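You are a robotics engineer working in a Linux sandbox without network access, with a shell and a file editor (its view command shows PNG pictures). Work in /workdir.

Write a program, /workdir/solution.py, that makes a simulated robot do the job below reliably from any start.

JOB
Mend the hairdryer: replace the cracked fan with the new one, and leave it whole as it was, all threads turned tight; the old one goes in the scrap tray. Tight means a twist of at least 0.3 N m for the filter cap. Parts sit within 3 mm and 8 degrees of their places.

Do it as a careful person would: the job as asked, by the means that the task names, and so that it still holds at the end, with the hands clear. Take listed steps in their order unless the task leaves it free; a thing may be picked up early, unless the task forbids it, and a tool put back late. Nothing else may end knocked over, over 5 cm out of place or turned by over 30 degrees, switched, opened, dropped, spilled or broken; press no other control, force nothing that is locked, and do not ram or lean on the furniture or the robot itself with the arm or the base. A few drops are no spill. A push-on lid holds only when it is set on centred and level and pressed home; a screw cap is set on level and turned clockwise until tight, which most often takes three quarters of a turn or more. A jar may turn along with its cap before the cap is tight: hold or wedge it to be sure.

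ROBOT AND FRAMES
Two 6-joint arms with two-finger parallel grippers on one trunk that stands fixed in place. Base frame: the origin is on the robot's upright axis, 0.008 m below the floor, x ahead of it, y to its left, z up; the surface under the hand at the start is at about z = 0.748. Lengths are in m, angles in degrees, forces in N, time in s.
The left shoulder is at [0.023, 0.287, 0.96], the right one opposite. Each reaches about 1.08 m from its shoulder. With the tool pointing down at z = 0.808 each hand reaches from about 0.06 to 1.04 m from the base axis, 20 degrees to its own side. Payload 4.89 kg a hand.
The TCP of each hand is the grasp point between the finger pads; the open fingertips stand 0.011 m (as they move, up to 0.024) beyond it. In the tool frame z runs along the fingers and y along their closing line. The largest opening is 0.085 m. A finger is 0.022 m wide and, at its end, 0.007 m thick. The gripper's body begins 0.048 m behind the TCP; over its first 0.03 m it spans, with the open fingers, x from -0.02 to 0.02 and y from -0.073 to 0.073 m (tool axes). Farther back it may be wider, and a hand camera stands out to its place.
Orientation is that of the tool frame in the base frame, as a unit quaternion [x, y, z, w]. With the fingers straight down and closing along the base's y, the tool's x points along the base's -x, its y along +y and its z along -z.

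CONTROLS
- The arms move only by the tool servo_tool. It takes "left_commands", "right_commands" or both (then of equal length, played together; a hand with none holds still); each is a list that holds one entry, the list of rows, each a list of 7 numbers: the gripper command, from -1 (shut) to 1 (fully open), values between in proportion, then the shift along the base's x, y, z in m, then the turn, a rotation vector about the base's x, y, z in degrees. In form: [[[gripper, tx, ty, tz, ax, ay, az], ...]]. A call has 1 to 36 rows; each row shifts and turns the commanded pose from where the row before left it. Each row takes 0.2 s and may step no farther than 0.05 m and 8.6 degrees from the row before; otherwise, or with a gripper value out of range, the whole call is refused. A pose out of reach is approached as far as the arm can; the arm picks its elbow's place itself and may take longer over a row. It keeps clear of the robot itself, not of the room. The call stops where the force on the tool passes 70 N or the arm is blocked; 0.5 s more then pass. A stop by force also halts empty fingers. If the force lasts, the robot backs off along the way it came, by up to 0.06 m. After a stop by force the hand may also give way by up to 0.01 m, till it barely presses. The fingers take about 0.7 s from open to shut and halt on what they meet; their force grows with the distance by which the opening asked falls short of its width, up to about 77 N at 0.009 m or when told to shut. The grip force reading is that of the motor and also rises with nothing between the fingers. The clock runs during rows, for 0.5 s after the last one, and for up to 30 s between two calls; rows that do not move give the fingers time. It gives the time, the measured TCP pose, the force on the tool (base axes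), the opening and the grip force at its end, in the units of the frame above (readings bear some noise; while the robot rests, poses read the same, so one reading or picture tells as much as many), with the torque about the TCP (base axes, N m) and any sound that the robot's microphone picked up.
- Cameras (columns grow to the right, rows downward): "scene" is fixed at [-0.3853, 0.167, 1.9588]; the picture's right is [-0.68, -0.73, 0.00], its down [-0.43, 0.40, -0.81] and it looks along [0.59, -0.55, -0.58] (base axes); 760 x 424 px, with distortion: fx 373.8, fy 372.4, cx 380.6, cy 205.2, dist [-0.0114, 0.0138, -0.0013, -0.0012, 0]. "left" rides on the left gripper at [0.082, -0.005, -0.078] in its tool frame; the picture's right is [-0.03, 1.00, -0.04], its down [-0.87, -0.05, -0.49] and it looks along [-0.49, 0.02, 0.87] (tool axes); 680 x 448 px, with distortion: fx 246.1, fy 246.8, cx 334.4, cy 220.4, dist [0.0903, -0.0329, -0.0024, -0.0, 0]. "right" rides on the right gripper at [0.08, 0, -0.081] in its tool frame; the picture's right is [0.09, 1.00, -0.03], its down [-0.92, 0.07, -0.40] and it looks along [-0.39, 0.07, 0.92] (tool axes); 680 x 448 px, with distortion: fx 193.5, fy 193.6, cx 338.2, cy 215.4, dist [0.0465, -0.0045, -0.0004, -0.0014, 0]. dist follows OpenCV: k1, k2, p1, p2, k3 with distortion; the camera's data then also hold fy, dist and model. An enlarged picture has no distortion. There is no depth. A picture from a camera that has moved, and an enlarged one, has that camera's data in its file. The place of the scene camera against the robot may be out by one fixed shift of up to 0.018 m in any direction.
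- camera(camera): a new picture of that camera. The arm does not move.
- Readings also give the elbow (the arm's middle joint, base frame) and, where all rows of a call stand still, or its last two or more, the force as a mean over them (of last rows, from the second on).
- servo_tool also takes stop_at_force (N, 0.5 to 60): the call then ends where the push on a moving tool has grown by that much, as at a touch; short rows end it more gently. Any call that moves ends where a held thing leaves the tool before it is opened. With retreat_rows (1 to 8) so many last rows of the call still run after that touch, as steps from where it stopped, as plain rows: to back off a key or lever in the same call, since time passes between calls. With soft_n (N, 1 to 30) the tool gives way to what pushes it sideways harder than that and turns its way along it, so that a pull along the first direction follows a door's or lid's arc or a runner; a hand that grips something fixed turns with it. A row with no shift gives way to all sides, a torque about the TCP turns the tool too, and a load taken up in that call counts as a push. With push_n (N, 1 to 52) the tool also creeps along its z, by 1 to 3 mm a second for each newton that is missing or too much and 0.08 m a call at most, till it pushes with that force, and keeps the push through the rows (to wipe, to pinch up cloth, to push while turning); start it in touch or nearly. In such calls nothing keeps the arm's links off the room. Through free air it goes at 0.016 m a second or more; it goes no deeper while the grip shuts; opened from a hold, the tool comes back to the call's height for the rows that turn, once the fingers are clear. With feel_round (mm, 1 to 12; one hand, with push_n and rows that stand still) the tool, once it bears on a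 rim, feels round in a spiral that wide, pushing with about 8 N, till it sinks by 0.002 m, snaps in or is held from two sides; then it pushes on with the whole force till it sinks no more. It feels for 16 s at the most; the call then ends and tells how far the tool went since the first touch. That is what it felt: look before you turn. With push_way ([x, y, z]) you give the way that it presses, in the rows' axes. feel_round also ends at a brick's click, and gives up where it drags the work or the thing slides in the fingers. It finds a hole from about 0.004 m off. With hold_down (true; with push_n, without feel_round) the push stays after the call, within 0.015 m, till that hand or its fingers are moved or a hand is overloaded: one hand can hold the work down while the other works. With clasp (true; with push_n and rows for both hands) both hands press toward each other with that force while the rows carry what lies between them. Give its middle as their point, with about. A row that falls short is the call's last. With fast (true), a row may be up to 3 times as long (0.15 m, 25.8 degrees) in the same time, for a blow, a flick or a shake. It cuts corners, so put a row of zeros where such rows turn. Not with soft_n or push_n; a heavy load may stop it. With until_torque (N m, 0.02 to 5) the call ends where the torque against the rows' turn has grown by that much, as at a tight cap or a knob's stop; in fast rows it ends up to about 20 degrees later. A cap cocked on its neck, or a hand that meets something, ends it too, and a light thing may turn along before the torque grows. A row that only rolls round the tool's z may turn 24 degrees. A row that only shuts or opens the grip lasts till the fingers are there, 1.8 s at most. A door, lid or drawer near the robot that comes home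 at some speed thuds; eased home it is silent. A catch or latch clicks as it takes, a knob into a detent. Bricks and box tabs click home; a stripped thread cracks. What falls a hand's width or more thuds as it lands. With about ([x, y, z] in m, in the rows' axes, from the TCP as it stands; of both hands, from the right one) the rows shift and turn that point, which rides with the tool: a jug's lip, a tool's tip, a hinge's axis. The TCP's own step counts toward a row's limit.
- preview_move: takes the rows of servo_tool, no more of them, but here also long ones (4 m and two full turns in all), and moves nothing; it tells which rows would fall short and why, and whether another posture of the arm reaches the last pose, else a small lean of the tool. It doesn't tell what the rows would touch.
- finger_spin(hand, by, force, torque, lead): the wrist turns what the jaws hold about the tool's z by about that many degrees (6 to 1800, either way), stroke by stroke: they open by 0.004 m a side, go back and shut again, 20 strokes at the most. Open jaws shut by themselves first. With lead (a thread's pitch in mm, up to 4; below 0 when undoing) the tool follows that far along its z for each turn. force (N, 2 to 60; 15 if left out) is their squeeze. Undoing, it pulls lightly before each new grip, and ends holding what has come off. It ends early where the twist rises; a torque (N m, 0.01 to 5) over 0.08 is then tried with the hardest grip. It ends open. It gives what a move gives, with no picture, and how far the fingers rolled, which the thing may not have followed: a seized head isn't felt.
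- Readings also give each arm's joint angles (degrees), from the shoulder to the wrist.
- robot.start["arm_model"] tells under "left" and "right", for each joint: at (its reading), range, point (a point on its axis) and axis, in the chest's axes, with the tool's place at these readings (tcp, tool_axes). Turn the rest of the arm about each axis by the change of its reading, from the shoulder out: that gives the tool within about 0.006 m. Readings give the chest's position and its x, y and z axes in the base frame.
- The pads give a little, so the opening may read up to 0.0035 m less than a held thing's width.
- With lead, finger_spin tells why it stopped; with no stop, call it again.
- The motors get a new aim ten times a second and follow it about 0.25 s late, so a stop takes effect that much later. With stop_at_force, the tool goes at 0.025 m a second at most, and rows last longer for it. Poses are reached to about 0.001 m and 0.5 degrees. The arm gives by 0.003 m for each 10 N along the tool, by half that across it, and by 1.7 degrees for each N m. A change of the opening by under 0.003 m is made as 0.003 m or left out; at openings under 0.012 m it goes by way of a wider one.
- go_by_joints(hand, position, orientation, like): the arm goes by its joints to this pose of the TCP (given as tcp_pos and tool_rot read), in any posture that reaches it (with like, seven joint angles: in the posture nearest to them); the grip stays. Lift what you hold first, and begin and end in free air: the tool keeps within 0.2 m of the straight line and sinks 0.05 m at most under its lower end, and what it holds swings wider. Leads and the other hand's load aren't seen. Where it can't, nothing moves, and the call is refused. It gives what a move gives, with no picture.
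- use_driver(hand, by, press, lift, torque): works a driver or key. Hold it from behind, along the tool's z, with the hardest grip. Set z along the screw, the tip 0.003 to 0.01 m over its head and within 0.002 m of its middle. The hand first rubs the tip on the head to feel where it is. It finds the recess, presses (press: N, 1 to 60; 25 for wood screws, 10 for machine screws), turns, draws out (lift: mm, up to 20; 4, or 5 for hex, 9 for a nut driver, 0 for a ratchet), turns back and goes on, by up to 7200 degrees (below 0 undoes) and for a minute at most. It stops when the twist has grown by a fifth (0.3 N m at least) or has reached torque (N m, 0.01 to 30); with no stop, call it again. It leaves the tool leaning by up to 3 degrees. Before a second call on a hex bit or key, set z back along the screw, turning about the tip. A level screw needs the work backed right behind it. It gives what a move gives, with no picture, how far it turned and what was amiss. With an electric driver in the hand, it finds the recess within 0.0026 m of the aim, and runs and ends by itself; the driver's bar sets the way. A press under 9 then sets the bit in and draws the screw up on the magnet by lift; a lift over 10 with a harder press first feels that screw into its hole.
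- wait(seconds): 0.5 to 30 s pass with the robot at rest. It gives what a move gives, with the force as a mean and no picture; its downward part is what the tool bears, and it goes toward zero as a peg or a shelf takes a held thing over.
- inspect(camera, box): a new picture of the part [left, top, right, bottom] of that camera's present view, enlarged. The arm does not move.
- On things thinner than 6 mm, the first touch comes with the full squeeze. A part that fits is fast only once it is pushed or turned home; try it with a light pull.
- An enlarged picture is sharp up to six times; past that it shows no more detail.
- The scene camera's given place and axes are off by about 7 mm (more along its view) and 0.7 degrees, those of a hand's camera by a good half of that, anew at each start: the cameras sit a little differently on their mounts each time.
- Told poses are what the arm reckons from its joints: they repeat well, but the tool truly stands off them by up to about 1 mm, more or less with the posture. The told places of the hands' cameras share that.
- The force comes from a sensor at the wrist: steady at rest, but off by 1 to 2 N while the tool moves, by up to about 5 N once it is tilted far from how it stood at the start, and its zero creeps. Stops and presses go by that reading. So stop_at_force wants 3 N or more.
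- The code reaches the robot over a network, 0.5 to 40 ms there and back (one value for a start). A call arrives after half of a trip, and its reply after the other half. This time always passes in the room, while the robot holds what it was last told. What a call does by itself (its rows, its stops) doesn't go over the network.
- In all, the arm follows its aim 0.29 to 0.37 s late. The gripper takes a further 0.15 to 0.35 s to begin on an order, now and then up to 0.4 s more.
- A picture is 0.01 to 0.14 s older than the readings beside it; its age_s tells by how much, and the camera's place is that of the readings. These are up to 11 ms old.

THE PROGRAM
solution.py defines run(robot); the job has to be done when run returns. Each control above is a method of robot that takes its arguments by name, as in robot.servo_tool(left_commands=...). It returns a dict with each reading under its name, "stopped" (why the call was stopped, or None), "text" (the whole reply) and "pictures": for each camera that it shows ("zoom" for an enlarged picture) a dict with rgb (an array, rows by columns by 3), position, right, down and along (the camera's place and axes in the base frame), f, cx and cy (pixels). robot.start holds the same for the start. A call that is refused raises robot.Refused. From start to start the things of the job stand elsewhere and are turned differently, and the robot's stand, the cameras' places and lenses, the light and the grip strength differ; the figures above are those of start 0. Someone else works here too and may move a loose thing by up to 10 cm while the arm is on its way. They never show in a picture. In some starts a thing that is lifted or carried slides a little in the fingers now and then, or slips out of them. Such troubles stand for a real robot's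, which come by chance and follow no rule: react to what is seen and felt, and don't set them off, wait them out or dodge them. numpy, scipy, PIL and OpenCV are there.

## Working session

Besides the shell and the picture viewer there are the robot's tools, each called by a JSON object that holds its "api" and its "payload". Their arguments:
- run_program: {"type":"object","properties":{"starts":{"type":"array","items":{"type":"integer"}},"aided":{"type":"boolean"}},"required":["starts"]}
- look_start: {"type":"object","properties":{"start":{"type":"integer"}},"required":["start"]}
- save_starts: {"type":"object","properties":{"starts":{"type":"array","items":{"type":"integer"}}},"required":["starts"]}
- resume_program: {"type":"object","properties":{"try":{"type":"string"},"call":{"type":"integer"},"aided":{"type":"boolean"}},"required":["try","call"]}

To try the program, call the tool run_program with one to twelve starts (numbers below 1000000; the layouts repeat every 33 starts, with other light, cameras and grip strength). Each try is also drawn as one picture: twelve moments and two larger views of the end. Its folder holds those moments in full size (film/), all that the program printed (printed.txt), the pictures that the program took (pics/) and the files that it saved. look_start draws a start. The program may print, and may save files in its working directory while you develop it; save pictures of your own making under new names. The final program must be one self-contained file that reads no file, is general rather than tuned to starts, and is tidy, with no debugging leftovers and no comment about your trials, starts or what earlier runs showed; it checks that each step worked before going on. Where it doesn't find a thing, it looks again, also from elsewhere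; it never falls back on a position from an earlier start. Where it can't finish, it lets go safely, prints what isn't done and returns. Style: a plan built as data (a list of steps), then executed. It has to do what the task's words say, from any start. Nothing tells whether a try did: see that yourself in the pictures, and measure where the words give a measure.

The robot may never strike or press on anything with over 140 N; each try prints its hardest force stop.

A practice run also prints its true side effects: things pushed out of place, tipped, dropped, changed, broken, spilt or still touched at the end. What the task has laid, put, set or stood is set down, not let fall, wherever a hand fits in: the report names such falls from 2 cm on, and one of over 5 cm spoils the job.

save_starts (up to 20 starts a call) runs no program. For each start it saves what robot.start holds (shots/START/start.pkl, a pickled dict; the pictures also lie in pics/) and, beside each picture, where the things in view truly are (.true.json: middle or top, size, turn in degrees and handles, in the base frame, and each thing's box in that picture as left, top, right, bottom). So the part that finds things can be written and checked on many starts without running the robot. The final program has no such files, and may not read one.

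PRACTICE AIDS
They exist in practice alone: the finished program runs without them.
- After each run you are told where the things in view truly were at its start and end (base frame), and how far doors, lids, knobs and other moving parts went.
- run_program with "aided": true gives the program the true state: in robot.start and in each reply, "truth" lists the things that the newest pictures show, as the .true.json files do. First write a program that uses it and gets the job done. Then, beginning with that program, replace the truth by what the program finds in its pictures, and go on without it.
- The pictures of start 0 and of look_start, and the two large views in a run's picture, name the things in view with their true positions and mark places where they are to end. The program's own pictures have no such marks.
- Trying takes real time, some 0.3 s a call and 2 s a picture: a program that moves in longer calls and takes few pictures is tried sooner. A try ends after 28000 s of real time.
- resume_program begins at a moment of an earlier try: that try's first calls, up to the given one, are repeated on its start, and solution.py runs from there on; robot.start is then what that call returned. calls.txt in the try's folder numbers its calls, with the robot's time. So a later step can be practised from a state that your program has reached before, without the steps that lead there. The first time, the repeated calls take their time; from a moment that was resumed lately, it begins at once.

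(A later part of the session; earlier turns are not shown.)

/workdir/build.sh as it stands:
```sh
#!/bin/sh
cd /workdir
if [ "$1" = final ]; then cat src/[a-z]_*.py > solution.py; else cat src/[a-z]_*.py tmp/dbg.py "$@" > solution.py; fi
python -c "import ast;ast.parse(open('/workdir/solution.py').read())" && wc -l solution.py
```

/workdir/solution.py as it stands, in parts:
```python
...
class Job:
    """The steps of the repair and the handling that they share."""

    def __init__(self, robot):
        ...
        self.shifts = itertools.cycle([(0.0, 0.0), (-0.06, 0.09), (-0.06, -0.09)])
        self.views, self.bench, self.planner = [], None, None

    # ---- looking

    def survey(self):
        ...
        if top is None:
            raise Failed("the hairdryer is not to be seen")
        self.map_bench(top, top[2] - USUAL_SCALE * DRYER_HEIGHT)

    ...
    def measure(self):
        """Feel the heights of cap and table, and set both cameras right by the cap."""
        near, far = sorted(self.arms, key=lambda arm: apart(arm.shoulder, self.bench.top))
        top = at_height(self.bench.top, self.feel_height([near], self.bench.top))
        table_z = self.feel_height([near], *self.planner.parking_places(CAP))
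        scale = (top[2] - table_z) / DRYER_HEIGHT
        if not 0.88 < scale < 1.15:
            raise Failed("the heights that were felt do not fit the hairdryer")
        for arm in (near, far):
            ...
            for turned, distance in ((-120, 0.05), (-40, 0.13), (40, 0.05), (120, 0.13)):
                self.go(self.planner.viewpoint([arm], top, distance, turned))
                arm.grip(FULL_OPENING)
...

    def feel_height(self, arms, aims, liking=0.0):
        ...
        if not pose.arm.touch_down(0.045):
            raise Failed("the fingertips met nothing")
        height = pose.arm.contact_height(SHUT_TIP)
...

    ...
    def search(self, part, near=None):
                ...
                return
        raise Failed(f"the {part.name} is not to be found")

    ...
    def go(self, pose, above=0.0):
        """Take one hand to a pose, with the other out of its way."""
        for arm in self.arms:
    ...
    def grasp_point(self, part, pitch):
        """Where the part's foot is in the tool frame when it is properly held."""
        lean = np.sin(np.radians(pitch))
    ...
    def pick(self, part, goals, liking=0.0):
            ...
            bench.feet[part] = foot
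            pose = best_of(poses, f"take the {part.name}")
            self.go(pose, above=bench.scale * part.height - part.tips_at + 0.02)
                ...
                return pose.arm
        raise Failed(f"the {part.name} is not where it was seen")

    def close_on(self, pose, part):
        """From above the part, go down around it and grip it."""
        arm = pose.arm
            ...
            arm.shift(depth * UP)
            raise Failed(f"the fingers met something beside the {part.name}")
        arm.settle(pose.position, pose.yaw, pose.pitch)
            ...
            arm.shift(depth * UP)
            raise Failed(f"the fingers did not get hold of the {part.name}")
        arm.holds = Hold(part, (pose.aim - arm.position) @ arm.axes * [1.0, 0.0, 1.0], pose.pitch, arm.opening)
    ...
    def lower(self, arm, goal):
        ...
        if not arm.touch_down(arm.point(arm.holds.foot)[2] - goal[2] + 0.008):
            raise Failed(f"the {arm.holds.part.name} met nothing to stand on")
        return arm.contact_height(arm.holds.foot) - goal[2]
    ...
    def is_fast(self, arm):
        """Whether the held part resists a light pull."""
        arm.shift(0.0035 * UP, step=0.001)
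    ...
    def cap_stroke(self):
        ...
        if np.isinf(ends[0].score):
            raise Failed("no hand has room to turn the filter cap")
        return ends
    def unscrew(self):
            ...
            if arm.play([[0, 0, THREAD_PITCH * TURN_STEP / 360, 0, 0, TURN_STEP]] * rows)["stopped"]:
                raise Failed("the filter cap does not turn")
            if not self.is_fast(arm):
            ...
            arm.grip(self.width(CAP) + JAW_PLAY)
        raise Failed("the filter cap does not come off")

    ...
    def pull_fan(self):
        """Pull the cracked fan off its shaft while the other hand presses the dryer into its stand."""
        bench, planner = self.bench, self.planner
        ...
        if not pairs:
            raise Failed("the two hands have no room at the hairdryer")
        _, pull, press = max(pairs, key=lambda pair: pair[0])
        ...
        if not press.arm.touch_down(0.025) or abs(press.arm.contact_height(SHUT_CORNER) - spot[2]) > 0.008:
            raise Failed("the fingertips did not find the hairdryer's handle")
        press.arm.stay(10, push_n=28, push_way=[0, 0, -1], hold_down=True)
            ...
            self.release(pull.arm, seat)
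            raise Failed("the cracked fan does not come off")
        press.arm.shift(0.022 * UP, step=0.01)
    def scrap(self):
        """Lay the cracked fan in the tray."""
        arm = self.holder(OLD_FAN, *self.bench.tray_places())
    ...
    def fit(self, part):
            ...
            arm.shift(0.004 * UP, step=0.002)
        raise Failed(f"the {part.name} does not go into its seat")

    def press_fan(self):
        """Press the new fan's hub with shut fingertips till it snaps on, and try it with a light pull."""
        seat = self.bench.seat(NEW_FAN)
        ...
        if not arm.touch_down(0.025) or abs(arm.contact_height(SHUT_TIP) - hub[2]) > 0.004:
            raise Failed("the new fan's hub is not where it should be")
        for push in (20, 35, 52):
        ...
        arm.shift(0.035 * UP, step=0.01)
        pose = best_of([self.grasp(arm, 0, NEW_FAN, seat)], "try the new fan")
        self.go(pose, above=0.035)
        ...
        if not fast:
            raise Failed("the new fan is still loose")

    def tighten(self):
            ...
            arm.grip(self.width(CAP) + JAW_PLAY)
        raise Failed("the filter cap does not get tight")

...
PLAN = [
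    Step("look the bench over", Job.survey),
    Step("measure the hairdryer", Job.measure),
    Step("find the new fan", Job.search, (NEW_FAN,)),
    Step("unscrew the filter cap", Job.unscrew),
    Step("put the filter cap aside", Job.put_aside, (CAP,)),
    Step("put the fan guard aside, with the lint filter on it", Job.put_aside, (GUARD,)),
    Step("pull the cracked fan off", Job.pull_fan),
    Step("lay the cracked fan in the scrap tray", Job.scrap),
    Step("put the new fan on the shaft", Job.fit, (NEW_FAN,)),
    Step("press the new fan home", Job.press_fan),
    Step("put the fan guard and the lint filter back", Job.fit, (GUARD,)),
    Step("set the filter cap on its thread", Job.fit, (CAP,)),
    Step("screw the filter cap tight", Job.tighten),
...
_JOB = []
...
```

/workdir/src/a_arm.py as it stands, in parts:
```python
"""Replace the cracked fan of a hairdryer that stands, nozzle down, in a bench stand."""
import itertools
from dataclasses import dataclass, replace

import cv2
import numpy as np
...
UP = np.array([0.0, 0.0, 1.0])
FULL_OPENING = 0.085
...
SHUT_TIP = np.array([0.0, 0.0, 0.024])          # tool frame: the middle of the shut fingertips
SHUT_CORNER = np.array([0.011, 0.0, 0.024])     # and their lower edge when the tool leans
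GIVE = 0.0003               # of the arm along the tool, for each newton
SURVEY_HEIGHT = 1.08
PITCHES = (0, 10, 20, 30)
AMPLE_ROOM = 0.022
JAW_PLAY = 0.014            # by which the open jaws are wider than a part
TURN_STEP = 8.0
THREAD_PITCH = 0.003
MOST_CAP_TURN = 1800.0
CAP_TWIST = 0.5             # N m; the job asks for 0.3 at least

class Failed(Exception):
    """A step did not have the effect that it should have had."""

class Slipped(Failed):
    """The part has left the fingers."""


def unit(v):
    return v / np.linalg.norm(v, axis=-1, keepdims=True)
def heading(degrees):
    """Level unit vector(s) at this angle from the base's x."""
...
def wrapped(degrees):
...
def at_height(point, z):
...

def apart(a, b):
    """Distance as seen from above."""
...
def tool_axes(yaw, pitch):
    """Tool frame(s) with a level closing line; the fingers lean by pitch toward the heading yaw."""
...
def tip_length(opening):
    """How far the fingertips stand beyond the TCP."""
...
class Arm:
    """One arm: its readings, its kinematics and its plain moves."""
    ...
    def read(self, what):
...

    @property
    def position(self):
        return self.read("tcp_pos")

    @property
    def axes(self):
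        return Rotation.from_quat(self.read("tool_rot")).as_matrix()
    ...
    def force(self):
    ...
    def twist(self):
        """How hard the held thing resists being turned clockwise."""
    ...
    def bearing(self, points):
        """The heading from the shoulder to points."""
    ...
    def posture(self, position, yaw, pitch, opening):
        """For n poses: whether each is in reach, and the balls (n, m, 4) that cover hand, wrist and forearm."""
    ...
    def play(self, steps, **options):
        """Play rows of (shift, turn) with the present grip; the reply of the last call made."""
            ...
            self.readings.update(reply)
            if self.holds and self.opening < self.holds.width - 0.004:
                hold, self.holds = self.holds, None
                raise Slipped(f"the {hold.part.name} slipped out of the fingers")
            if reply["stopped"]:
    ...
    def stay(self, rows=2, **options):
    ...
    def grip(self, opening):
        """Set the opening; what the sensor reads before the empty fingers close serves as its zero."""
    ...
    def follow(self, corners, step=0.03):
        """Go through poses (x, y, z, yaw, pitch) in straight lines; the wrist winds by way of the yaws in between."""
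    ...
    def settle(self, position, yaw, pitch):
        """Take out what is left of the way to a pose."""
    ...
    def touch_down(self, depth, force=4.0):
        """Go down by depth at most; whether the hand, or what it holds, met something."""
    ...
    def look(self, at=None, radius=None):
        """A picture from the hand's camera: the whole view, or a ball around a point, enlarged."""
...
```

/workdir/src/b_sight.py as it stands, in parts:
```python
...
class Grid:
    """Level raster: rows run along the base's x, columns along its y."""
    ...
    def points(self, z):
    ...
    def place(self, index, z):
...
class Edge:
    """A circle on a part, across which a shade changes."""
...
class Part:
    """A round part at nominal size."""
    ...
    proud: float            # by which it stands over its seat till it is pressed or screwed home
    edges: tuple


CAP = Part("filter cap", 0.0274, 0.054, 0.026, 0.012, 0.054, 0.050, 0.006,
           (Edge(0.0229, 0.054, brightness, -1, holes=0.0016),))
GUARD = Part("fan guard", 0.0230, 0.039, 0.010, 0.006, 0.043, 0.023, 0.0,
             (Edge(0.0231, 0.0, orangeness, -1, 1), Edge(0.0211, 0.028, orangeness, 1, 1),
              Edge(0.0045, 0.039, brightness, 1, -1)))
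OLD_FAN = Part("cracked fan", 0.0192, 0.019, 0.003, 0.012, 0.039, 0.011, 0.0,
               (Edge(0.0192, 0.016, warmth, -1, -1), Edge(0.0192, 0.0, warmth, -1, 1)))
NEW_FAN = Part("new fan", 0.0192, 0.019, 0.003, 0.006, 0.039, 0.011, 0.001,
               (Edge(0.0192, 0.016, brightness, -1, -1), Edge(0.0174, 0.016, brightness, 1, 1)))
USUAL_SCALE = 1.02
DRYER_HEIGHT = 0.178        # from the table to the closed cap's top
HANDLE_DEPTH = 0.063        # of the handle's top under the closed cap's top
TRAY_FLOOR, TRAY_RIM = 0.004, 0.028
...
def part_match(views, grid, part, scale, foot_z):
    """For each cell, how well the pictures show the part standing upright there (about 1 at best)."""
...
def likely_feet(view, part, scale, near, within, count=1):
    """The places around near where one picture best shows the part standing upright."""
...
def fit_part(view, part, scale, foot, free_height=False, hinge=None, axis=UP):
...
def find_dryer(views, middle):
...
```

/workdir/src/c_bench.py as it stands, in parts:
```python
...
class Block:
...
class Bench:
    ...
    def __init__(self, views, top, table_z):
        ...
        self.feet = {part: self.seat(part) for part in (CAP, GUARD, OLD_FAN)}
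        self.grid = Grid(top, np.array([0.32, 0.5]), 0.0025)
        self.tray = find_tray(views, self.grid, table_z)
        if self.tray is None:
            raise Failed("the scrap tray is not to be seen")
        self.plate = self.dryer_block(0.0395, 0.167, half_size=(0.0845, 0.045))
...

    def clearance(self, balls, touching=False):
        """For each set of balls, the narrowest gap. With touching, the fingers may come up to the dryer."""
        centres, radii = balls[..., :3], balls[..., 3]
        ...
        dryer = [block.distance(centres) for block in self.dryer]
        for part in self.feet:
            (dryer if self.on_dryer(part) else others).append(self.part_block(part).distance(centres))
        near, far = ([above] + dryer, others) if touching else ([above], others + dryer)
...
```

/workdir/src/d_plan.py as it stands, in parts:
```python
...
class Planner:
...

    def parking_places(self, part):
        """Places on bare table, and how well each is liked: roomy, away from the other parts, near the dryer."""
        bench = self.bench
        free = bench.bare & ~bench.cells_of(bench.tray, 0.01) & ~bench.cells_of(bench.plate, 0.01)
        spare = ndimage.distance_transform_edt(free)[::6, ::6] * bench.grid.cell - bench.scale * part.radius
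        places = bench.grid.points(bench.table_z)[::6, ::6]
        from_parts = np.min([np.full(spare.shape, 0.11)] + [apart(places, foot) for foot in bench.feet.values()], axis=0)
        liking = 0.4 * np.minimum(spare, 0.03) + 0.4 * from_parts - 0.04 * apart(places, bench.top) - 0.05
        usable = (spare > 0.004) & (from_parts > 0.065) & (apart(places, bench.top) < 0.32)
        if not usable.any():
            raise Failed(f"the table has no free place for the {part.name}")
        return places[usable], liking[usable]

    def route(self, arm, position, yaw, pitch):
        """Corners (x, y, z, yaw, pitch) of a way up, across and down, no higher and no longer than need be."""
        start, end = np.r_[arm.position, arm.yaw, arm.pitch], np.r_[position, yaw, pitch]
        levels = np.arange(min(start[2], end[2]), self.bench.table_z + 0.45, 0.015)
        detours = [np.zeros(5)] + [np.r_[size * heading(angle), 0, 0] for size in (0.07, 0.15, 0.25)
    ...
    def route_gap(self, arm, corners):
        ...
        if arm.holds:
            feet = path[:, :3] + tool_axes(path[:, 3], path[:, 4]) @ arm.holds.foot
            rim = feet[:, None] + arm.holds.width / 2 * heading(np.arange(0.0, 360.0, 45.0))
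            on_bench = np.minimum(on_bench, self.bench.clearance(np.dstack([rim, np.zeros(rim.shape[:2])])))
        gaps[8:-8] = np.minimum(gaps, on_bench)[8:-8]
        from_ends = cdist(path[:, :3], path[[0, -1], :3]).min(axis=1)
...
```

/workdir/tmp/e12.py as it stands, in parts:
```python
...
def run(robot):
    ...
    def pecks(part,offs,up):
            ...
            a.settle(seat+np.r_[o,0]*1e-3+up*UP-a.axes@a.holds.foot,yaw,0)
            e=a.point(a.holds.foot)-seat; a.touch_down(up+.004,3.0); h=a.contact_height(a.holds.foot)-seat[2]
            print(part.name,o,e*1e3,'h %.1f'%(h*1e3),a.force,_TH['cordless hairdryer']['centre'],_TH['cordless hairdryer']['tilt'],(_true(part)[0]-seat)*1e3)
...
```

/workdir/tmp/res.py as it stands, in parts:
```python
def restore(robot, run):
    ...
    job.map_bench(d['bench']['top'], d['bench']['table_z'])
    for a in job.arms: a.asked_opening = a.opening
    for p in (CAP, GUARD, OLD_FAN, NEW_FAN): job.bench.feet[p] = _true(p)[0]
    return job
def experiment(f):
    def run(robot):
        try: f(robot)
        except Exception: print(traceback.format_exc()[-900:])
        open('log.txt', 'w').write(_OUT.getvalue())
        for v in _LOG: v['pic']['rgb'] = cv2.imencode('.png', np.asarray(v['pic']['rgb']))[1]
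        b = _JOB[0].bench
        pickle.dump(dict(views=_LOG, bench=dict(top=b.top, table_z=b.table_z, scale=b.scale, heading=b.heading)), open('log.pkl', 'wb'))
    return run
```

```bash
cd /workdir; grep -v "travel\|MOVED" runs/025_start5/log.txt | cut -c1-1500; echo; grep -v MOVED runs/021_start5/log.txt | sed -n '/screw the filter cap tight/,$p' | tr -s ' ' | tr '\n' ';' | cut -c1-1800
```

```text
    bench [737.1 -82.  908.7] table 729.9 scale 1.005 heading -0.5 ([0.736, -0.082, 0.94], [0.913, 0.968]) [0.869, 0.888] [(array([1. , 3.2, 1.5]), array([ 0.4,  0.2, -0. ])), (array([-2. ,  2. ,  5.1]), array([ 0.2, -0.1, -0. ]))]
    #3 in hand filter cap match 1.00 tilt 0.5 y -0.1 change [-0.  -0.  -0.4] vs truth [ 0.7 -0.5  0.7] 1
filter cap (0, 0) [-0.1  0.3 56. ] h 7.0 [1.  0.7 0.4] [0.794, -0.081, 0.811] 0 [-1.1 -0.   6.5]
filter cap (1, 0) [ 1.3 -0.7 55.9] h 9.8 [-0.9  0.5 -0.2] [0.795, -0.081, 0.81] 0 [-0.1 -1.   8.5]
filter cap (2, 0) [ 1.7  0.1 55.8] h 7.1 [-0.7  1.  -0.2] [0.795, -0.081, 0.81] 0 [-0.1 -0.   6.5]
filter cap (3, 0) [ 2.9 -0.7 56.1] h 11.3 [-0.4  0.8  0.5] [0.795, -0.081, 0.81] 0 [ 1.9 -0.  10.5]
filter cap (-1, 0) [-1.2  0.9 55.7] h 6.6 [0.7 0.4 0.4] [0.794, -0.081, 0.81] 0 [-1.1  1.   6.5]
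filter cap (-2, 0) [-1.5  0.3 55.9] h 7.9 [ 0.8  1.8 -0.6] [0.793, -0.081, 0.811] 0 [-2.1 -0.   7.5]
filter cap (0, 1) [-0.6  1.  56.1] h 6.7 [-1.3  0.7  0.4] [0.794, -0.081, 0.81] 0 [-0.1  1.   6.5]
filter cap (0, 2) [ 0.1  2.  55.9] h 6.6 [-0.5  0.7  1.2] [0.794, -0.081, 0.81] 0 [-1.1  1.   6.5]
filter cap (0, -1) [ 0.3 -0.7 55.5] h 6.8 [-1.1  2.1 -0.4] [0.794, -0.081, 0.81] 0 [-0.1 -1.   6.5]
filter cap (0, -2) [-0.1 -2.  56.4] h 8.4 [-1.9  2.9 -1.2] [0.794, -0.081, 0.81] 1 [-0.1 -2.   8.5]
    #54 in hand filter cap match 1.00 tilt 0.2 y 0.1 change [ 0.7  0.  -0.4] vs truth [-0.4  0.2  0.3] 0
    #58 lower 7.2 [-0.5  1.1  0.2]
    #61 locate left filter cap 0.01 ('vs guess', array([-0.5, -0.1,  0. ]), 'vs truth', array([ 0.7, -0.1, -0.5]))
{'name': 'filter cap', 'centre': [0.736, -0.082, 0.888], 'size': [0.055, 0.055, 0.054], 'yaw': 39.0, 'tilt': 0, 'foot_top_z': [0.861, 0.916]}
    #79 close filter cap w 54.0 of 55.0 50.2 [0.3 0.4 0.7]
-29.7:0.06/-81/-90 [737. -82. 860.] [736.3 -82.  903.2]
    #87 close filter cap w 54.7 of 55.0 52.8 [-1.8  0.2  0.8]
-29.5:0.03/159/-90 [737. -82. 859.] [736.8 -81.6 902.3]
    #99 close filter cap w 54.7 of 55.0 52.8 [0.1 0.1 0.7]
-29.2:0.05/39/-90 [736. -81. 858.] [736.8 -81.4 902.6]
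    #111 close filter cap w 54.4 of 55.0 48.7 [0.  0.  1.4]
-29.4:0.07/-81/-90 [737. -81. 857.] [736.9 -81.1 902. ]
    #122 close filter cap w 54.7 of 55.0 53.2 [ 0.2  0.  -0.2]
-29.2:0.04/159/-90 [737. -82. 856.] [736.9 -81.4 902.2]
    #131 close filter cap w 54.7 of 55.0 52.7 [ 0.2 -0.1  0.3]
-29.7:0.05/38/-90 [737. -82. 855.] [736.9 -81.5 902.4]
    #143 close filter cap w 54.4 of 55.0 48.9 [0.1 0.3 0.7]
      #144 servo_tool {'push_n': 4, 'until_torque': 0.12} stopped in row 32 (right hand): the torque grew by the amount asked; the commanded pose is now the measured one {} [0.2, -0.1, 0.1] [-0.01, 0.05, -0.02]
8.9:-0.03/-43/-90 [737. -81. 855.] [736.6 -81.8 902.8]
8.4:0.02/-43/-90 8.0:0.12/-44/-90 7.2:0.13/-45/-90 6.4:0.16/-46/-90 6.0:0.16/-46/-90 5.2:0.18/-47/-90 4.5:0.20/-47/-90 3.8:0.21/-48/-91 3.1:0.20/-49/-90 2.4:0.22/-49/-90 1.8:0.22/-50/-90 1.1:0.24/-51/-90 0.6:0.23/-51/-90 -0.1:0.25/-52/-91 -0.7:0.27/-53/-90 -1.5:0.27/-53/-90 -2.2:0.29/-54/-91 -3.0:0.31/-55/-90 -3.6:0.32/-55/-90 -4.2:0.34/-56/-91 -5.2:0.34/-57/-90 -5.7:0.30/-57/-91 -6.4:0.34/-58/-91 -7.1:0.38/-59/-90 -7.7:0.38/-59/-91 -8.5:0.40/-60/-90 -9.1:0.43/-61/-90 -9.9:0.45/-62/-90 -10.4:0.45/-62/-90 -11.3:0.42/-63/-90 -11.7:0.43/-63/-90 -12.6:0.44/-64/-90 -13.4:0.42/-65/-90 -13.9:0.42/-66/-90 -14.7:0.43/-66/-90 -15.3:0.43/-67/-90 -15.7:0.57/-67/-90 -15.7:0.82/-67/-91 -16.0:1.32/-67/-91
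-17.9:-0.02/-67/-90 [737. -81. 854.]
-17.5:-0.05/-67/-90 -17.1:-0.05/-66/-89 -16.7:-0.40/-66/-89 -16.2:-0.42/-65/-89 -15.3:-0.37/-65/-89 -15.1:-0.41/-64/-89 -14.1:-0.40/-64/-89 -13.3:-0.43/-63/-89 -12.5:-0.41/-62/-89 -11.9:-0.41/-61/-89 -11.1:-0.42/-61/-89 -10.6:-0.39/-60/-89 -9.6:-0.41/-59/-89 -9.2:-0.36/-59/-89 -8.3:-0.38/-58/-89 -7.8:-0.37/-58/-89 -6.9:-0.36/-57/-89 -6.1:-0.37/-56/-89 -5.7:-0.37/-56/-89 -4.5:-0.33/-54/-89 -3.9:-0.22/-54/-89 -3.4:-0.30/-53/-89 -2.9:-0.30/-53/-89 -1.7:-0.29/-52/-89 -1.3:-0.25/-51/-89 -0.6:-0.27/-51/-89 0.3:-0.27/-49/-89 1.1:-0.23/-49/-89 1.6:-0.26/-48/-89 2.3:-0.21/-48/-89 3.0:-0.20/-47/-89 3.7:-0.19/-46/-89 4.6:-0.18/-45/-89 5.3:-0.19/-45/-89 6.1:-0.18/-44/-89 6.8:-0.13/-43/-89 7.7:-0.08/-42/-89 8.0:-0.12/-42/-89 8.9:-0.06/-41/-89 9.8:-0.07/-40/-89

screw the filter cap tight; #491 travel right [ 0. 0. -51.2] yaw 91 pitch 0 score -38.8; #498 close filter cap w 54.4 of 55.0 51.7 [0. 0.5 1. ]; #510 close filter cap w 54.4 of 55.0 52.9 [0.2 0.3 0.9]; #522 close filter cap w 54.7 of 55.0 52.1 [-0.4 0. 0.2]; #534 close filter cap w 54.4 of 55.0 49.4 [0.1 0. 0.6]; #546 close filter cap w 54.4 of 55.0 52.9 [0.2 0. 0.5]; #558 close filter cap w 54.7 of 55.0 52.4 [0.2 0.2 0.8]; #570 close filter cap w 54.4 of 55.0 49.4 [-1.7 0.1 0.9]; #571 servo_tool {'push_n': 4, 'until_torque': 0.15} stopped in row 33 (right hand): the torque grew by the amount asked; the commanded pose is now the measured one {} [0.0, -0.1, 0.7] [0.06, 0.05, 0.0]; twist 0.03; twist 0.18; twist 0.15; twist 0.17; twist 0.16; twist 0.16; twist 0.21; twist 0.20; twist 0.21; twist 0.25; twist 0.25; twist 0.26; twist 0.25; twist 0.25; twist 0.28; twist 0.23; twist 0.29; twist 0.33; twist 0.31; twist 0.32; twist 0.35; twist 0.36; twist 0.37; twist 0.37; twist 0.36; twist 0.40; twist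 0.41; twist 0.37; twist 0.38; twist 0.39; #611 close filter cap w 54.4 of 55.0 53.3 [-0.3 -0.2 0.5]; #612 servo_tool {'push_n': 4, 'until_torque': 0.15} stopped in row 2 (right hand): the torque grew by the amount asked; the commanded pose is now the measured one {} [-0.2, -0.1, 0.0] [-0.03, 0.0, -0.04]; twist -0.02; twist 0.02; twist 0.36; twist 0.35; twist 0.35; twist 0.75;take the hands clear;calls 628 cpu 23;
```

```bash
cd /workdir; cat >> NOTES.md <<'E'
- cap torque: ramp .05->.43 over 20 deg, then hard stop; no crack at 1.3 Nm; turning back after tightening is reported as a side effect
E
cp -r src tmp/src_v1; cd tmp; python - <<'E'
from ed import *
a='../src/a_arm.py'; b='../src/b_sight.py'; c='../src/c_bench.py'; d='../src/d_plan.py'
sub(a,'''import itertools
from dataclasses''','''import itertools
from collections import Counter
from contextlib import suppress
from dataclasses''')
sub(a,'''GIVE = 0.0003               # of the arm along the tool, for each newton
''','')
sub(a,'''PITCHES = (0, 10, 20, 30)
AMPLE_ROOM = 0.022
''','''PITCHES = (0, 5, 10, 14, 17, 20, 25, 30)
QUARTER_TURN = (-50, 40)    # the widest pitches at which wrist and camera stay off the table
AMPLE_ROOM = 0.022
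LEAST_ROOM = -0.005         # the balls that stand for the arm are a little larger than it is
''')
sub(a,'''CAP_TWIST = 0.5 ''','''TRIES = 5                   # for each step
CAP_TWIST = 0.6 ''')
sub(a,'''class Slipped(Failed):
    """The part has left the fingers."""


''','')
sub(a,'''            if self.holds and self.opening < self.holds.width - 0.004:
                hold, self.holds = self.holds, None
                raise Slipped(''','''            if self.holds and (self.opening < self.holds.width - 0.004 or "left the tool" in str(reply["stopped"])):
                hold, self.holds = self.holds, None
                raise Failed(''')
redef(a,'.contact_height','')
sub(a,'''def apart(a, b):''','''def tilt_of(axis):
    return np.degrees(np.arccos(np.clip(axis[..., 2], -1.0, 1.0)))


def apart(a, b):''')
sub(b,'''    edges: tuple

''','''    edges: tuple

    def rest_height(self, tilt):
        """How high its middle is over what it rests on."""
        return self.height / 2 * np.abs(np.cos(np.radians(tilt))) + self.radius * np.abs(np.sin(np.radians(tilt)))

''')
sub(b,'''USUAL_SCALE = 1.02''','''MOTOR = Part("motor", 0.0210, 0.010, 0.0, 0.0, 0.0385, 0.0, 0.0, (Edge(0.0084, 0.0, brightness, -1),))
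USUAL_SCALE = 1.02''')
sub(b,'''

    @property
    def tilt(self):
        return np.degrees(np.arccos(self.axis[2]))
''','\n')
sub(c,'''        self.grid = Grid(top,''','''        self.fallen = {}        # the axes of parts that do not stand upright
        self.grid = Grid(top,''')
redef(c,'.part_block','''
    def middle(self, part):
        return self.feet[part] + self.scale * part.height / 2 * self.fallen.get(part, UP)

    def part_block(self, part):
        tilt = tilt_of(self.fallen.get(part, UP))
        radius = np.hypot(part.radius, part.height / 2 * np.sin(np.radians(tilt)))
        return Block(self.middle(part) + self.scale * part.rest_height(tilt) * UP, self.scale * radius)

    def note(self, part, foot, axis=UP):
        self.forget(part)
        self.feet[part] = foot
        if tilt_of(axis) > 8.0:
            self.fallen[part] = axis

    def forget(self, part):
        self.feet.pop(part, None)
        self.fallen.pop(part, None)
''')
redef(c,'.on_dryer','''
    def at_dryer(self, points):
        return bool(np.all(apart(points, self.top) < 0.025))

    def on_dryer(self, part):
        return part in self.feet and self.at_dryer(self.middle(part))
''')
sub(c,'''    def clearance(self, balls, touching=False):
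        """For each set of balls, the narrowest gap. With touching, the fingers may come up to the dryer."""''','''    def clearance(self, balls, touching=False, handled=None):
        """For each set of balls, the narrowest gap to all but the handled part.

        With touching, the fingers may come up to the dryer.
        """''')
sub(c,'''        for part in self.feet:
''','''        for part in self.feet.keys() - {handled}:
''')
redef(d,'.room','''
    def room(self, arm, positions, yaw, pitch, opening, other_balls=None, **around):
        """The narrowest gap in each pose; minus infinity where it is out of reach."""
        in_reach, balls = arm.posture(positions, yaw, pitch, opening)
        gaps = np.where(in_reach, self.bench.clearance(balls, **around), -np.inf)
        return gaps if other_balls is None else np.minimum(gaps, hand_gaps(balls, other_balls))
''')
redef(d,'.pose','''
    def pose(self, arm, pitch, aims, point, opening, liking=0.0, turned=0.0, headroom=0.06, yaw_range=(0.0, 180.0),
             swing=(), **around):
        """The best pose that brings a point of the hand (tool frame) to one of the aims, or None.

        yaw_range is a yaw and how far to stray from it; swing lists more pitches that must have room there.
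        """
        aims = np.atleast_2d(aims)
        turns = np.arange(-160.0, 161.0, 4.0 if len(aims) == 1 else 16.0)
        which, turn = (a.ravel() for a in np.meshgrid(np.arange(len(aims)), turns))
        yaws = arm.bearing(aims[which]) + turn
        gaps = np.where(np.abs(wrapped(yaws - yaw_range[0])) <= yaw_range[1], np.inf, -np.inf)
        for each in (*swing, pitch):
            positions = aims[which] - tool_axes(yaws, each) @ point
            gaps = np.minimum(gaps, self.room(arm, positions, yaws, each, opening, **around))
            gaps[~arm.posture(positions + headroom * UP, yaws, each, opening)[0]] = -np.inf
        score = (np.minimum(gaps, AMPLE_ROOM) + 0.05 * np.minimum(gaps, 2 * AMPLE_ROOM) + np.minimum(gaps - 0.005, 0.0)
                 - 0.0002 * abs(pitch) - 0.00002 * np.abs(turn - turned) + np.broadcast_to(liking, len(aims))[which])
        best = np.where(gaps > LEAST_ROOM, score, -np.inf).argmax()
        pose = Pose(arm, aims[which[best]], positions[best], yaws[best], pitch, score[best])
        return pose if gaps[best] > LEAST_ROOM else None
''')
redef(d,'.viewpoint','''
    def viewpoint(self, arms, aim, distance, turned=0.0, aside=0.0):
        """A pose that points a hand at aim from a distance, or aside of it so that the camera is more over it."""
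        return best_of((self.pose(arm, pitch, aim, np.array([aside, 0.0, distance + more]), FULL_OPENING,
                                  -0.1 * more, turned, headroom=0.02)
                        for arm in arms for pitch in ([arm.holds.pitch] if arm.holds else range(0, 51, 10))
                        for more in (0.0, 0.05, 0.1)), "look")
''')
redef(d,'.parking_places','''
    def parking_places(self, part):
        """Places on bare table, and how well each is liked: roomy, away from other parts, handy for both hands."""
        bench = self.bench
        free = bench.bare & ~bench.cells_of(bench.tray, 0.01) & ~bench.cells_of(bench.plate, 0.01)
        spare = ndimage.distance_transform_edt(free)[::6, ::6] * bench.grid.cell - bench.scale * part.radius
        places = bench.grid.points(bench.table_z)[::6, ::6]
        from_parts = np.min([apart(places, bench.middle(other)) for other in bench.feet.keys() - {part}]
                            + [np.full(spare.shape, 0.11)], axis=0)
        far = np.max([apart(places, arm.shoulder) for arm in self.arms], axis=0)
        liking = (0.4 * np.minimum(spare, 0.03) + 0.4 * from_parts - 0.04 * apart(places, bench.top)
                  - 0.12 * np.maximum(far - 0.86, 0.0))
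        usable = (spare > 0.004) & (from_parts > 0.065) & (apart(places, bench.top) < 0.32)
        if not usable.any():
            raise Failed(f"the table has no free place for the {part.name}")
        return places[usable], liking[usable] - liking[usable].max()
''')
sub(d,'''            feet = path[:, :3] + tool_axes(path[:, 3], path[:, 4]) @ arm.holds.foot
            rim = feet[:, None] + arm.holds.width / 2 * heading(np.arange(0.0, 360.0, 45.0))
            on_bench = np.minimum(on_bench, self.bench.clearance(np.dstack([rim, np.zeros(rim.shape[:2])])))
''','''            rims = path[:, None, :3] + np.einsum("nij,mj->nmi", tool_axes(path[:, 3], path[:, 4]), arm.holds.rims)
            on_bench = np.minimum(on_bench, self.bench.clearance(np.dstack([rims, np.zeros(rims.shape[:2])])))
            on_bench = np.minimum(on_bench, rims[..., 2].min(axis=1) - self.bench.table_z)
''')
E
cat > ../src/e_job.py <<'E'


# --------------------------------------------------------------------------- the job

@dataclass
class Hold:
    """How a part sits in a hand; points and directions are in the tool frame."""
    part: Part
    foot: np.ndarray
    pitch: float            # of the tool, at which the part hangs upright
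    width: float
    height: float

    @property
    def axis(self):
        return UP @ tool_axes(0.0, self.pitch)

    @property
    def middle(self):
        return self.foot + self.height / 2 * self.axis

    @property
    def rims(self):
        lower = self.foot + self.width / 2 * heading(np.arange(0.0, 360.0, 45.0)) @ tool_axes(0.0, self.pitch)
        return np.vstack([lower, lower + self.height * self.axis])


class Job:
    """The steps of the repair and the handling that they share."""

    def __init__(self, robot):
        readings = dict(robot.start)
        self.troubles = (Failed, robot.Refused)
        self.arms = [Arm(robot, name, readings) for name in ("left", "right")]
        self.middle = np.array([0.8, np.mean([arm.position[1] for arm in self.arms]), 0.0])
        self.shifts = itertools.cycle([(0.0, 0.0), (-0.06, 0.09), (-0.06, -0.09)])
        self.views, self.bench, self.planner = [], None, None

    # ---- looking

    def overview(self, middle):
        """Pictures from high above, all around a point, with both hands."""
        views = []
        for arm in self.arms:
            arm.grip(FULL_OPENING)
            arm.follow([arm.rest])
        for arm in self.arms:
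            for ahead, aside in ((-0.14, 0.26), (0.0, 0.26), (0.14, 0.26), (0.14, 0.08), (0.0, 0.06), (-0.14, 0.08)):
                position = at_height(middle, SURVEY_HEIGHT) + [ahead, arm.side * aside, 0.0]
                while not arm.posture(position, 0.0, 0.0, FULL_OPENING)[0][0]:
                    position -= 0.005 * heading(arm.bearing(position))
                arm.follow([np.r_[position, 0.0, 0.0]])
                views.append(arm.look())
            arm.follow([arm.rest])
        return views

    def survey(self):
        """Find the dryer and the tray, and map what stands around them."""
        middle = self.middle + [*next(self.shifts), 0.0]
        self.views += self.overview(middle)
        top = find_dryer(self.views, middle)
        if top is None:
            raise Failed("the hairdryer is not to be seen")
        self.map_bench(top, top[2] - USUAL_SCALE * DRYER_HEIGHT)

    def map_bench(self, top, table_z):
        self.bench = Bench(self.views, top, table_z)
        self.planner = Planner(self.arms, self.bench)

    def measure(self):
        """Feel the heights of cap and table, and set both cameras right by the cap."""
        top = at_height(self.bench.top, self.feel_height(self.bench.top))
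        table_z = self.feel_height(*self.planner.parking_places(CAP))
        scale = (top[2] - table_z) / DRYER_HEIGHT
        if not 0.88 < scale < 1.15:
            raise Failed("the heights that were felt do not fit the hairdryer")
        for arm in sorted(self.arms, key=lambda arm: arm is not self.near_arm):
            views = []
            for turned, distance in ((-120, 0.05), (-40, 0.13), (40, 0.05), (120, 0.13)):
                self.go_and_look([arm], top, distance, turned)
                views.append(arm.look(top, 0.042))
            top = calibrate_camera(arm, views, top, scale, arm is not self.near_arm)
        self.map_bench(top, table_z)

    @property
    def near_arm(self):
        """The arm that feels all heights, so that they compare well: the one on the dryer's side."""
        return min(self.arms, key=lambda arm: apart(arm.shoulder, self.first_top))

    def touch(self, aims, liking=0.0):
        """Set the shut fingertips on one of the aims."""
        arm = self.near_arm
        pose = best_of([self.planner.pose(arm, 0, aims, SHUT_TIP, 0.0, liking, headroom=0.03, touching=True)], "feel")
        self.go(pose, above=0.035)
        arm.grip(0.0)
        if not arm.touch_down(0.052):
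            raise Failed("the fingertips met nothing")
        return arm

    def feel_height(self, aims, liking=0.0):
        arm = self.touch(aims, liking)
        height = arm.point(SHUT_TIP)[2]
        arm.shift(0.02 * UP)
        return height

    def go_and_look(self, arms, aim, distance, turned=0.0, aside=0.0):
        """Take one of the hands to where its camera sees aim past the fingers."""
        pose = self.planner.viewpoint(arms, aim, distance, turned, aside)
        self.go(pose)
        if pose.arm.holds is None:
            pose.arm.grip(FULL_OPENING)
        return pose.arm

    def locate(self, arm, part, near, within):
        """Where the hand's camera sees the part's foot, upright around near, or None."""
        scale = self.bench.scale
        view = arm.look(near + scale * part.height / 2 * UP, within + 0.8 * part.height + 0.5 * part.radius)
        fits = [fit_part(view, part, scale, foot) for foot in likely_feet(view, part, scale, near, within, 3)]
        for fit in sorted(fits, key=lambda fit: -fit.match):
            if within <= 0.03:
                return fit.foot if fit.match > 0.55 else None
            foot = self.locate(arm, part, fit.foot, 0.015) if fit.match > 0.3 else None
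            if foot is not None:
                return foot
        return None

    def search(self, part, near=None):
        """Look for a part where it most likely stands, then all over the bench and in any position."""
        bench = self.bench
        bench.forget(part)
        if near is None:
            grid = Grid(bench.top, np.array([0.19, 0.28]), 0.0016)
            score = part_match(self.views, grid, part, bench.scale, bench.table_z)
            near = grid.place(np.unravel_index(score.argmax(), score.shape), bench.table_z)
        foot = self.locate(self.go_and_look(self.arms, near, 0.25), part, near, 0.12)
        if foot is None:
            self.search_all_over(part)
        else:
            bench.note(part, foot)
        bench.account_for(bench.cells_of(bench.part_block(part), 0.02))

    def search_all_over(self, part):
        raise Failed(f"the {part.name} is not to be found")

    def sight_axis(self, part):
        """The dryer has some play in its stand: see by its topmost part where its axis is now."""
        bench = self.bench
        for turned in (0, 90, -90):
            arm = self.go_and_look([self.near_arm], bench.seat(part), part.height + 0.05, turned, aside=0.02)
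            foot = self.locate(arm, part, bench.seat(part), 0.01)
            if foot is not None:
                bench.top = at_height(foot, bench.top[2])
                return
        raise Failed(f"the {part.name} is not to be seen on the hairdryer")

    def sight_tray(self, arm):
        """See that the tray is where it was, or else where it is now."""
        bench, views = self.bench, []
        for turned, distance in ((0, 0.2), (-100, 0.3), (100, 0.3)):
            self.go_and_look([arm], bench.tray.top, distance, turned, aside=0.06)
            views.append(arm.look())
            tray = find_tray(views, bench.grid, bench.table_z)
            if tray and apart(tray.top, bench.tray.top) < 0.01:
                return
        if tray is None:
            raise Failed("the scrap tray is not to be seen")
        bench.tray = tray

    def see_in_hand(self, arm):
        """Whether the part has slid or tipped between the fingers; if so, note how it sits now."""
        hold, scale = arm.holds, self.bench.scale
        if abs(hold.pitch - arm.pitch) > 45.0:
            return False
        part, foot = hold.part, arm.point(hold.foot)
        view = arm.look(arm.point(hold.middle), 0.012 + 0.6 * part.height + 0.6 * part.radius)
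        fits = [fit_part(view, part, scale, guess, free_height=True, hinge=arm.axes[:, 1])
                for sunk in (0.0, 0.005) for guess in likely_feet(view, part, scale, foot - sunk * UP, 0.01)]
        fit = max(fits, key=lambda fit: fit.match, default=None)
        unmoved = fit_part(view, part, scale, foot, axis=arm.axes @ hold.axis)
        if fit is None or fit.match < 0.55 or (unmoved.match > fit.match - 0.15 and apart(unmoved.foot, foot) < 0.001):
            return False
        hold.foot = (fit.foot - arm.position) @ arm.axes * [1.0, 0.0, 1.0]
        pitch = arm.pitch + np.degrees(np.arcsin(fit.axis @ heading(arm.yaw)))
        if abs(pitch - hold.pitch) > 2.0:
            hold.pitch = pitch
        return True

    # ---- handling

    def go(self, pose, above=0.0):
        """Take one hand to a pose, with the other out of its way."""
        for arm in self.arms:
            if arm is not pose.arm:
                self.retire(arm)
        self.planner.travel(pose, above)

    def retire(self, arm):
        self.planner.travel(Pose(arm, None, arm.rest[:3], 0.0, 0.0, 0.0))

    def width(self, part):
        return 2 * self.bench.scale * part.radius

    def grasp_point(self, part, pitch):
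        """Where the part's foot is in the tool frame when it is properly held."""
        lean = np.sin(np.radians(pitch))
        drop = part.tips_at + 0.011 * (1 - lean) * lean
        return np.array([0.011 * lean, 0.0, tip_length(self.width(part))]) - drop * UP @ tool_axes(0.0, pitch)

    def grasp(self, arm, pitch, part, feet, liking=0.0, **around):
        """The best pose in which the hand holds the part upright with its foot at one of these places."""
        return self.planner.pose(arm, pitch, feet, self.grasp_point(part, pitch), self.width(part) + JAW_PLAY, liking,
                                 touching=self.bench.at_dryer(feet), handled=part, **around)

    def clear_height(self, part):
        """By how much open fingers must rise to be well over the part."""
        return self.bench.scale * part.height - part.tips_at + 0.02

    def pick(self, part, goals, liking):
        """Take an upright part, best in a way that also brings it to one of the goals."""
        bench, poses = self.bench, []
        foot = bench.feet[part]
        for arm, pitch in itertools.product(self.arms, PITCHES):
            take = self.grasp(arm, pitch, part, foot)
            if take:
                poses.append(replace(take, score=take.score - 0.015))
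                if pitch <= 10 or not bench.at_dryer(goals):
                    poses.append(together(take, self.grasp(arm, pitch, part, goals, liking)))
        pose = best_of(poses, f"take the {part.name}")
        self.go_over(pose, part)
        seen = self.locate(pose.arm, part, foot, 0.025)
        if seen is None:
            self.search(part, foot)
        elif apart(seen, foot) > 0.004:
            bench.note(part, seen)
        else:
            self.close_on(replace(pose, position=pose.position + seen - foot), part, seen)

    def pick_fallen(self, part):
        """Take a part that is not upright across its middle, best at a pitch that leaves room to right it."""
        bench, poses = self.bench, []
        axis, middle = bench.fallen[part], bench.middle(part)
        point = (tip_length(self.width(part)) - np.clip(part.height / 2 - 0.009, 0.0, 0.012)) * UP
        toward = np.degrees(np.arctan2(axis[1], axis[0]))
        stray = min(90.0, 8.0 / max(np.linalg.norm(axis[:2]), 0.01))
        for arm, way, pitch in itertools.product(self.arms, (1, -1), (*QUARTER_TURN, -25, 0, 10, 20, 30)):
            upright = pitch + way * tilt_of(axis)
            quarters_left = np.ceil((abs(upright - np.clip(upright, *QUARTER_TURN)) - 6.0) / 90.0)
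            poses.append(self.planner.pose(arm, pitch, middle, point, self.width(part) + JAW_PLAY, -0.028 * quarters_left,
                                           yaw_range=(toward + 90.0 * (1 - way), stray),
                                           touching=apart(middle, bench.top) < 0.07, handled=part))
        pose = best_of(poses, f"take the fallen {part.name}")
        self.go_over(pose, part)
        self.close_on(pose, part, bench.feet[part], axis)

    def go_over(self, pose, part):
        pose.arm.grip(self.width(part) + JAW_PLAY)
        self.go(pose, self.clear_height(part))

    def close_on(self, pose, part, foot, axis=UP):
        """From above the part, go down around it and grip it."""
        arm = pose.arm
        arm.grip(self.width(part) + JAW_PLAY)
        arm.settle(at_height(pose.position, arm.position[2]), pose.yaw, pose.pitch)
        if arm.touch_down(arm.position[2] - pose.position[2], force=6.0):
            raise Failed(f"the fingers met something beside the {part.name}")
        arm.settle(pose.position, pose.yaw, pose.pitch)
        arm.grip(self.width(part) - part.squeeze)
        if abs(arm.opening - self.width(part)) > 0.0035:
            arm.grip(self.width(part) + JAW_PLAY)
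            raise Failed(f"the fingers did not get hold of the {part.name}")
        lean = np.degrees(np.arctan2(axis @ heading(pose.yaw), axis[2]))
        arm.holds = Hold(part, (foot - arm.position) @ arm.axes * [1.0, 0.0, 1.0], pose.pitch + lean, arm.opening,
                         self.bench.scale * part.height)

    def is_fast(self, arm):
        """Whether the held part resists a light pull."""
        start = arm.position
        for _ in range(2):
            arm.shift(0.0035 * UP, step=0.001)
            arm.stay(3)
            fast = arm.force[2] - arm.free_force[2] < -2.0
            if fast:
                break
        arm.shift((start - arm.position) * UP, step=0.001)
        return fast

    def take(self, part, goals, liking):
        """The hand that holds the part, once it has been found and picked up."""
        bench = self.bench
        for _ in range(6):
            for arm in self.arms:
                if arm.holds and arm.holds.part is part:
                    if bench.on_dryer(part) and self.is_fast(arm):
                        raise Failed(f"the {part.name} is fast on the hairdryer")
                    bench.forget(part)
                    return arm
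            if part not in bench.feet:
                self.search_all_over(part)
            if part in bench.fallen:
                self.pick_fallen(part)
            else:
                self.pick(part, goals, liking)
        raise Failed(f"the {part.name} is not where it was seen")

    def placing(self, arm, goals, liking=0.0):
        """The best pose that sets the held part on one of the goals, upright or as near to it as can be; or None."""
        hold, at_dryer = arm.holds, self.bench.at_dryer(goals)
        for lean, swing in ((0, ()), (90, QUARTER_TURN[:1]), (-90, QUARTER_TURN[1:]), (180, ())):
            exact = wrapped(hold.pitch - lean)
            pitch = np.clip(exact, *QUARTER_TURN)
            if abs(exact - pitch) > 7.0 or (at_dryer and abs(hold.pitch) > 13.0):
                continue
            rest = self.bench.scale * hold.part.rest_height(lean) * UP
            pose = self.planner.pose(arm, pitch, goals + rest, hold.middle, hold.width + JAW_PLAY, liking,
                                     arm.yaw - arm.bearing(arm.position), swing=swing, touching=at_dryer)
            if pose:
                return replace(pose, aim=pose.aim - rest)
        return None

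    def carry(self, arm, goals, liking=0.0):
        """Bring the held part over the best of the goals. Gives the pose that sets it there, or None."""
        above = 0.008 + (self.bench.scale * arm.holds.part.entry if self.bench.at_dryer(goals) else TRAY_RIM)
        pose = self.placing(arm, goals, liking)
        for _ in range(3):
            if pose:
                self.go(pose, above)
            if not (pose and self.see_in_hand(arm)):
                break
            pose = self.placing(arm, pose.aim)
        return pose

    def bring(self, part, goals, liking=0.0):
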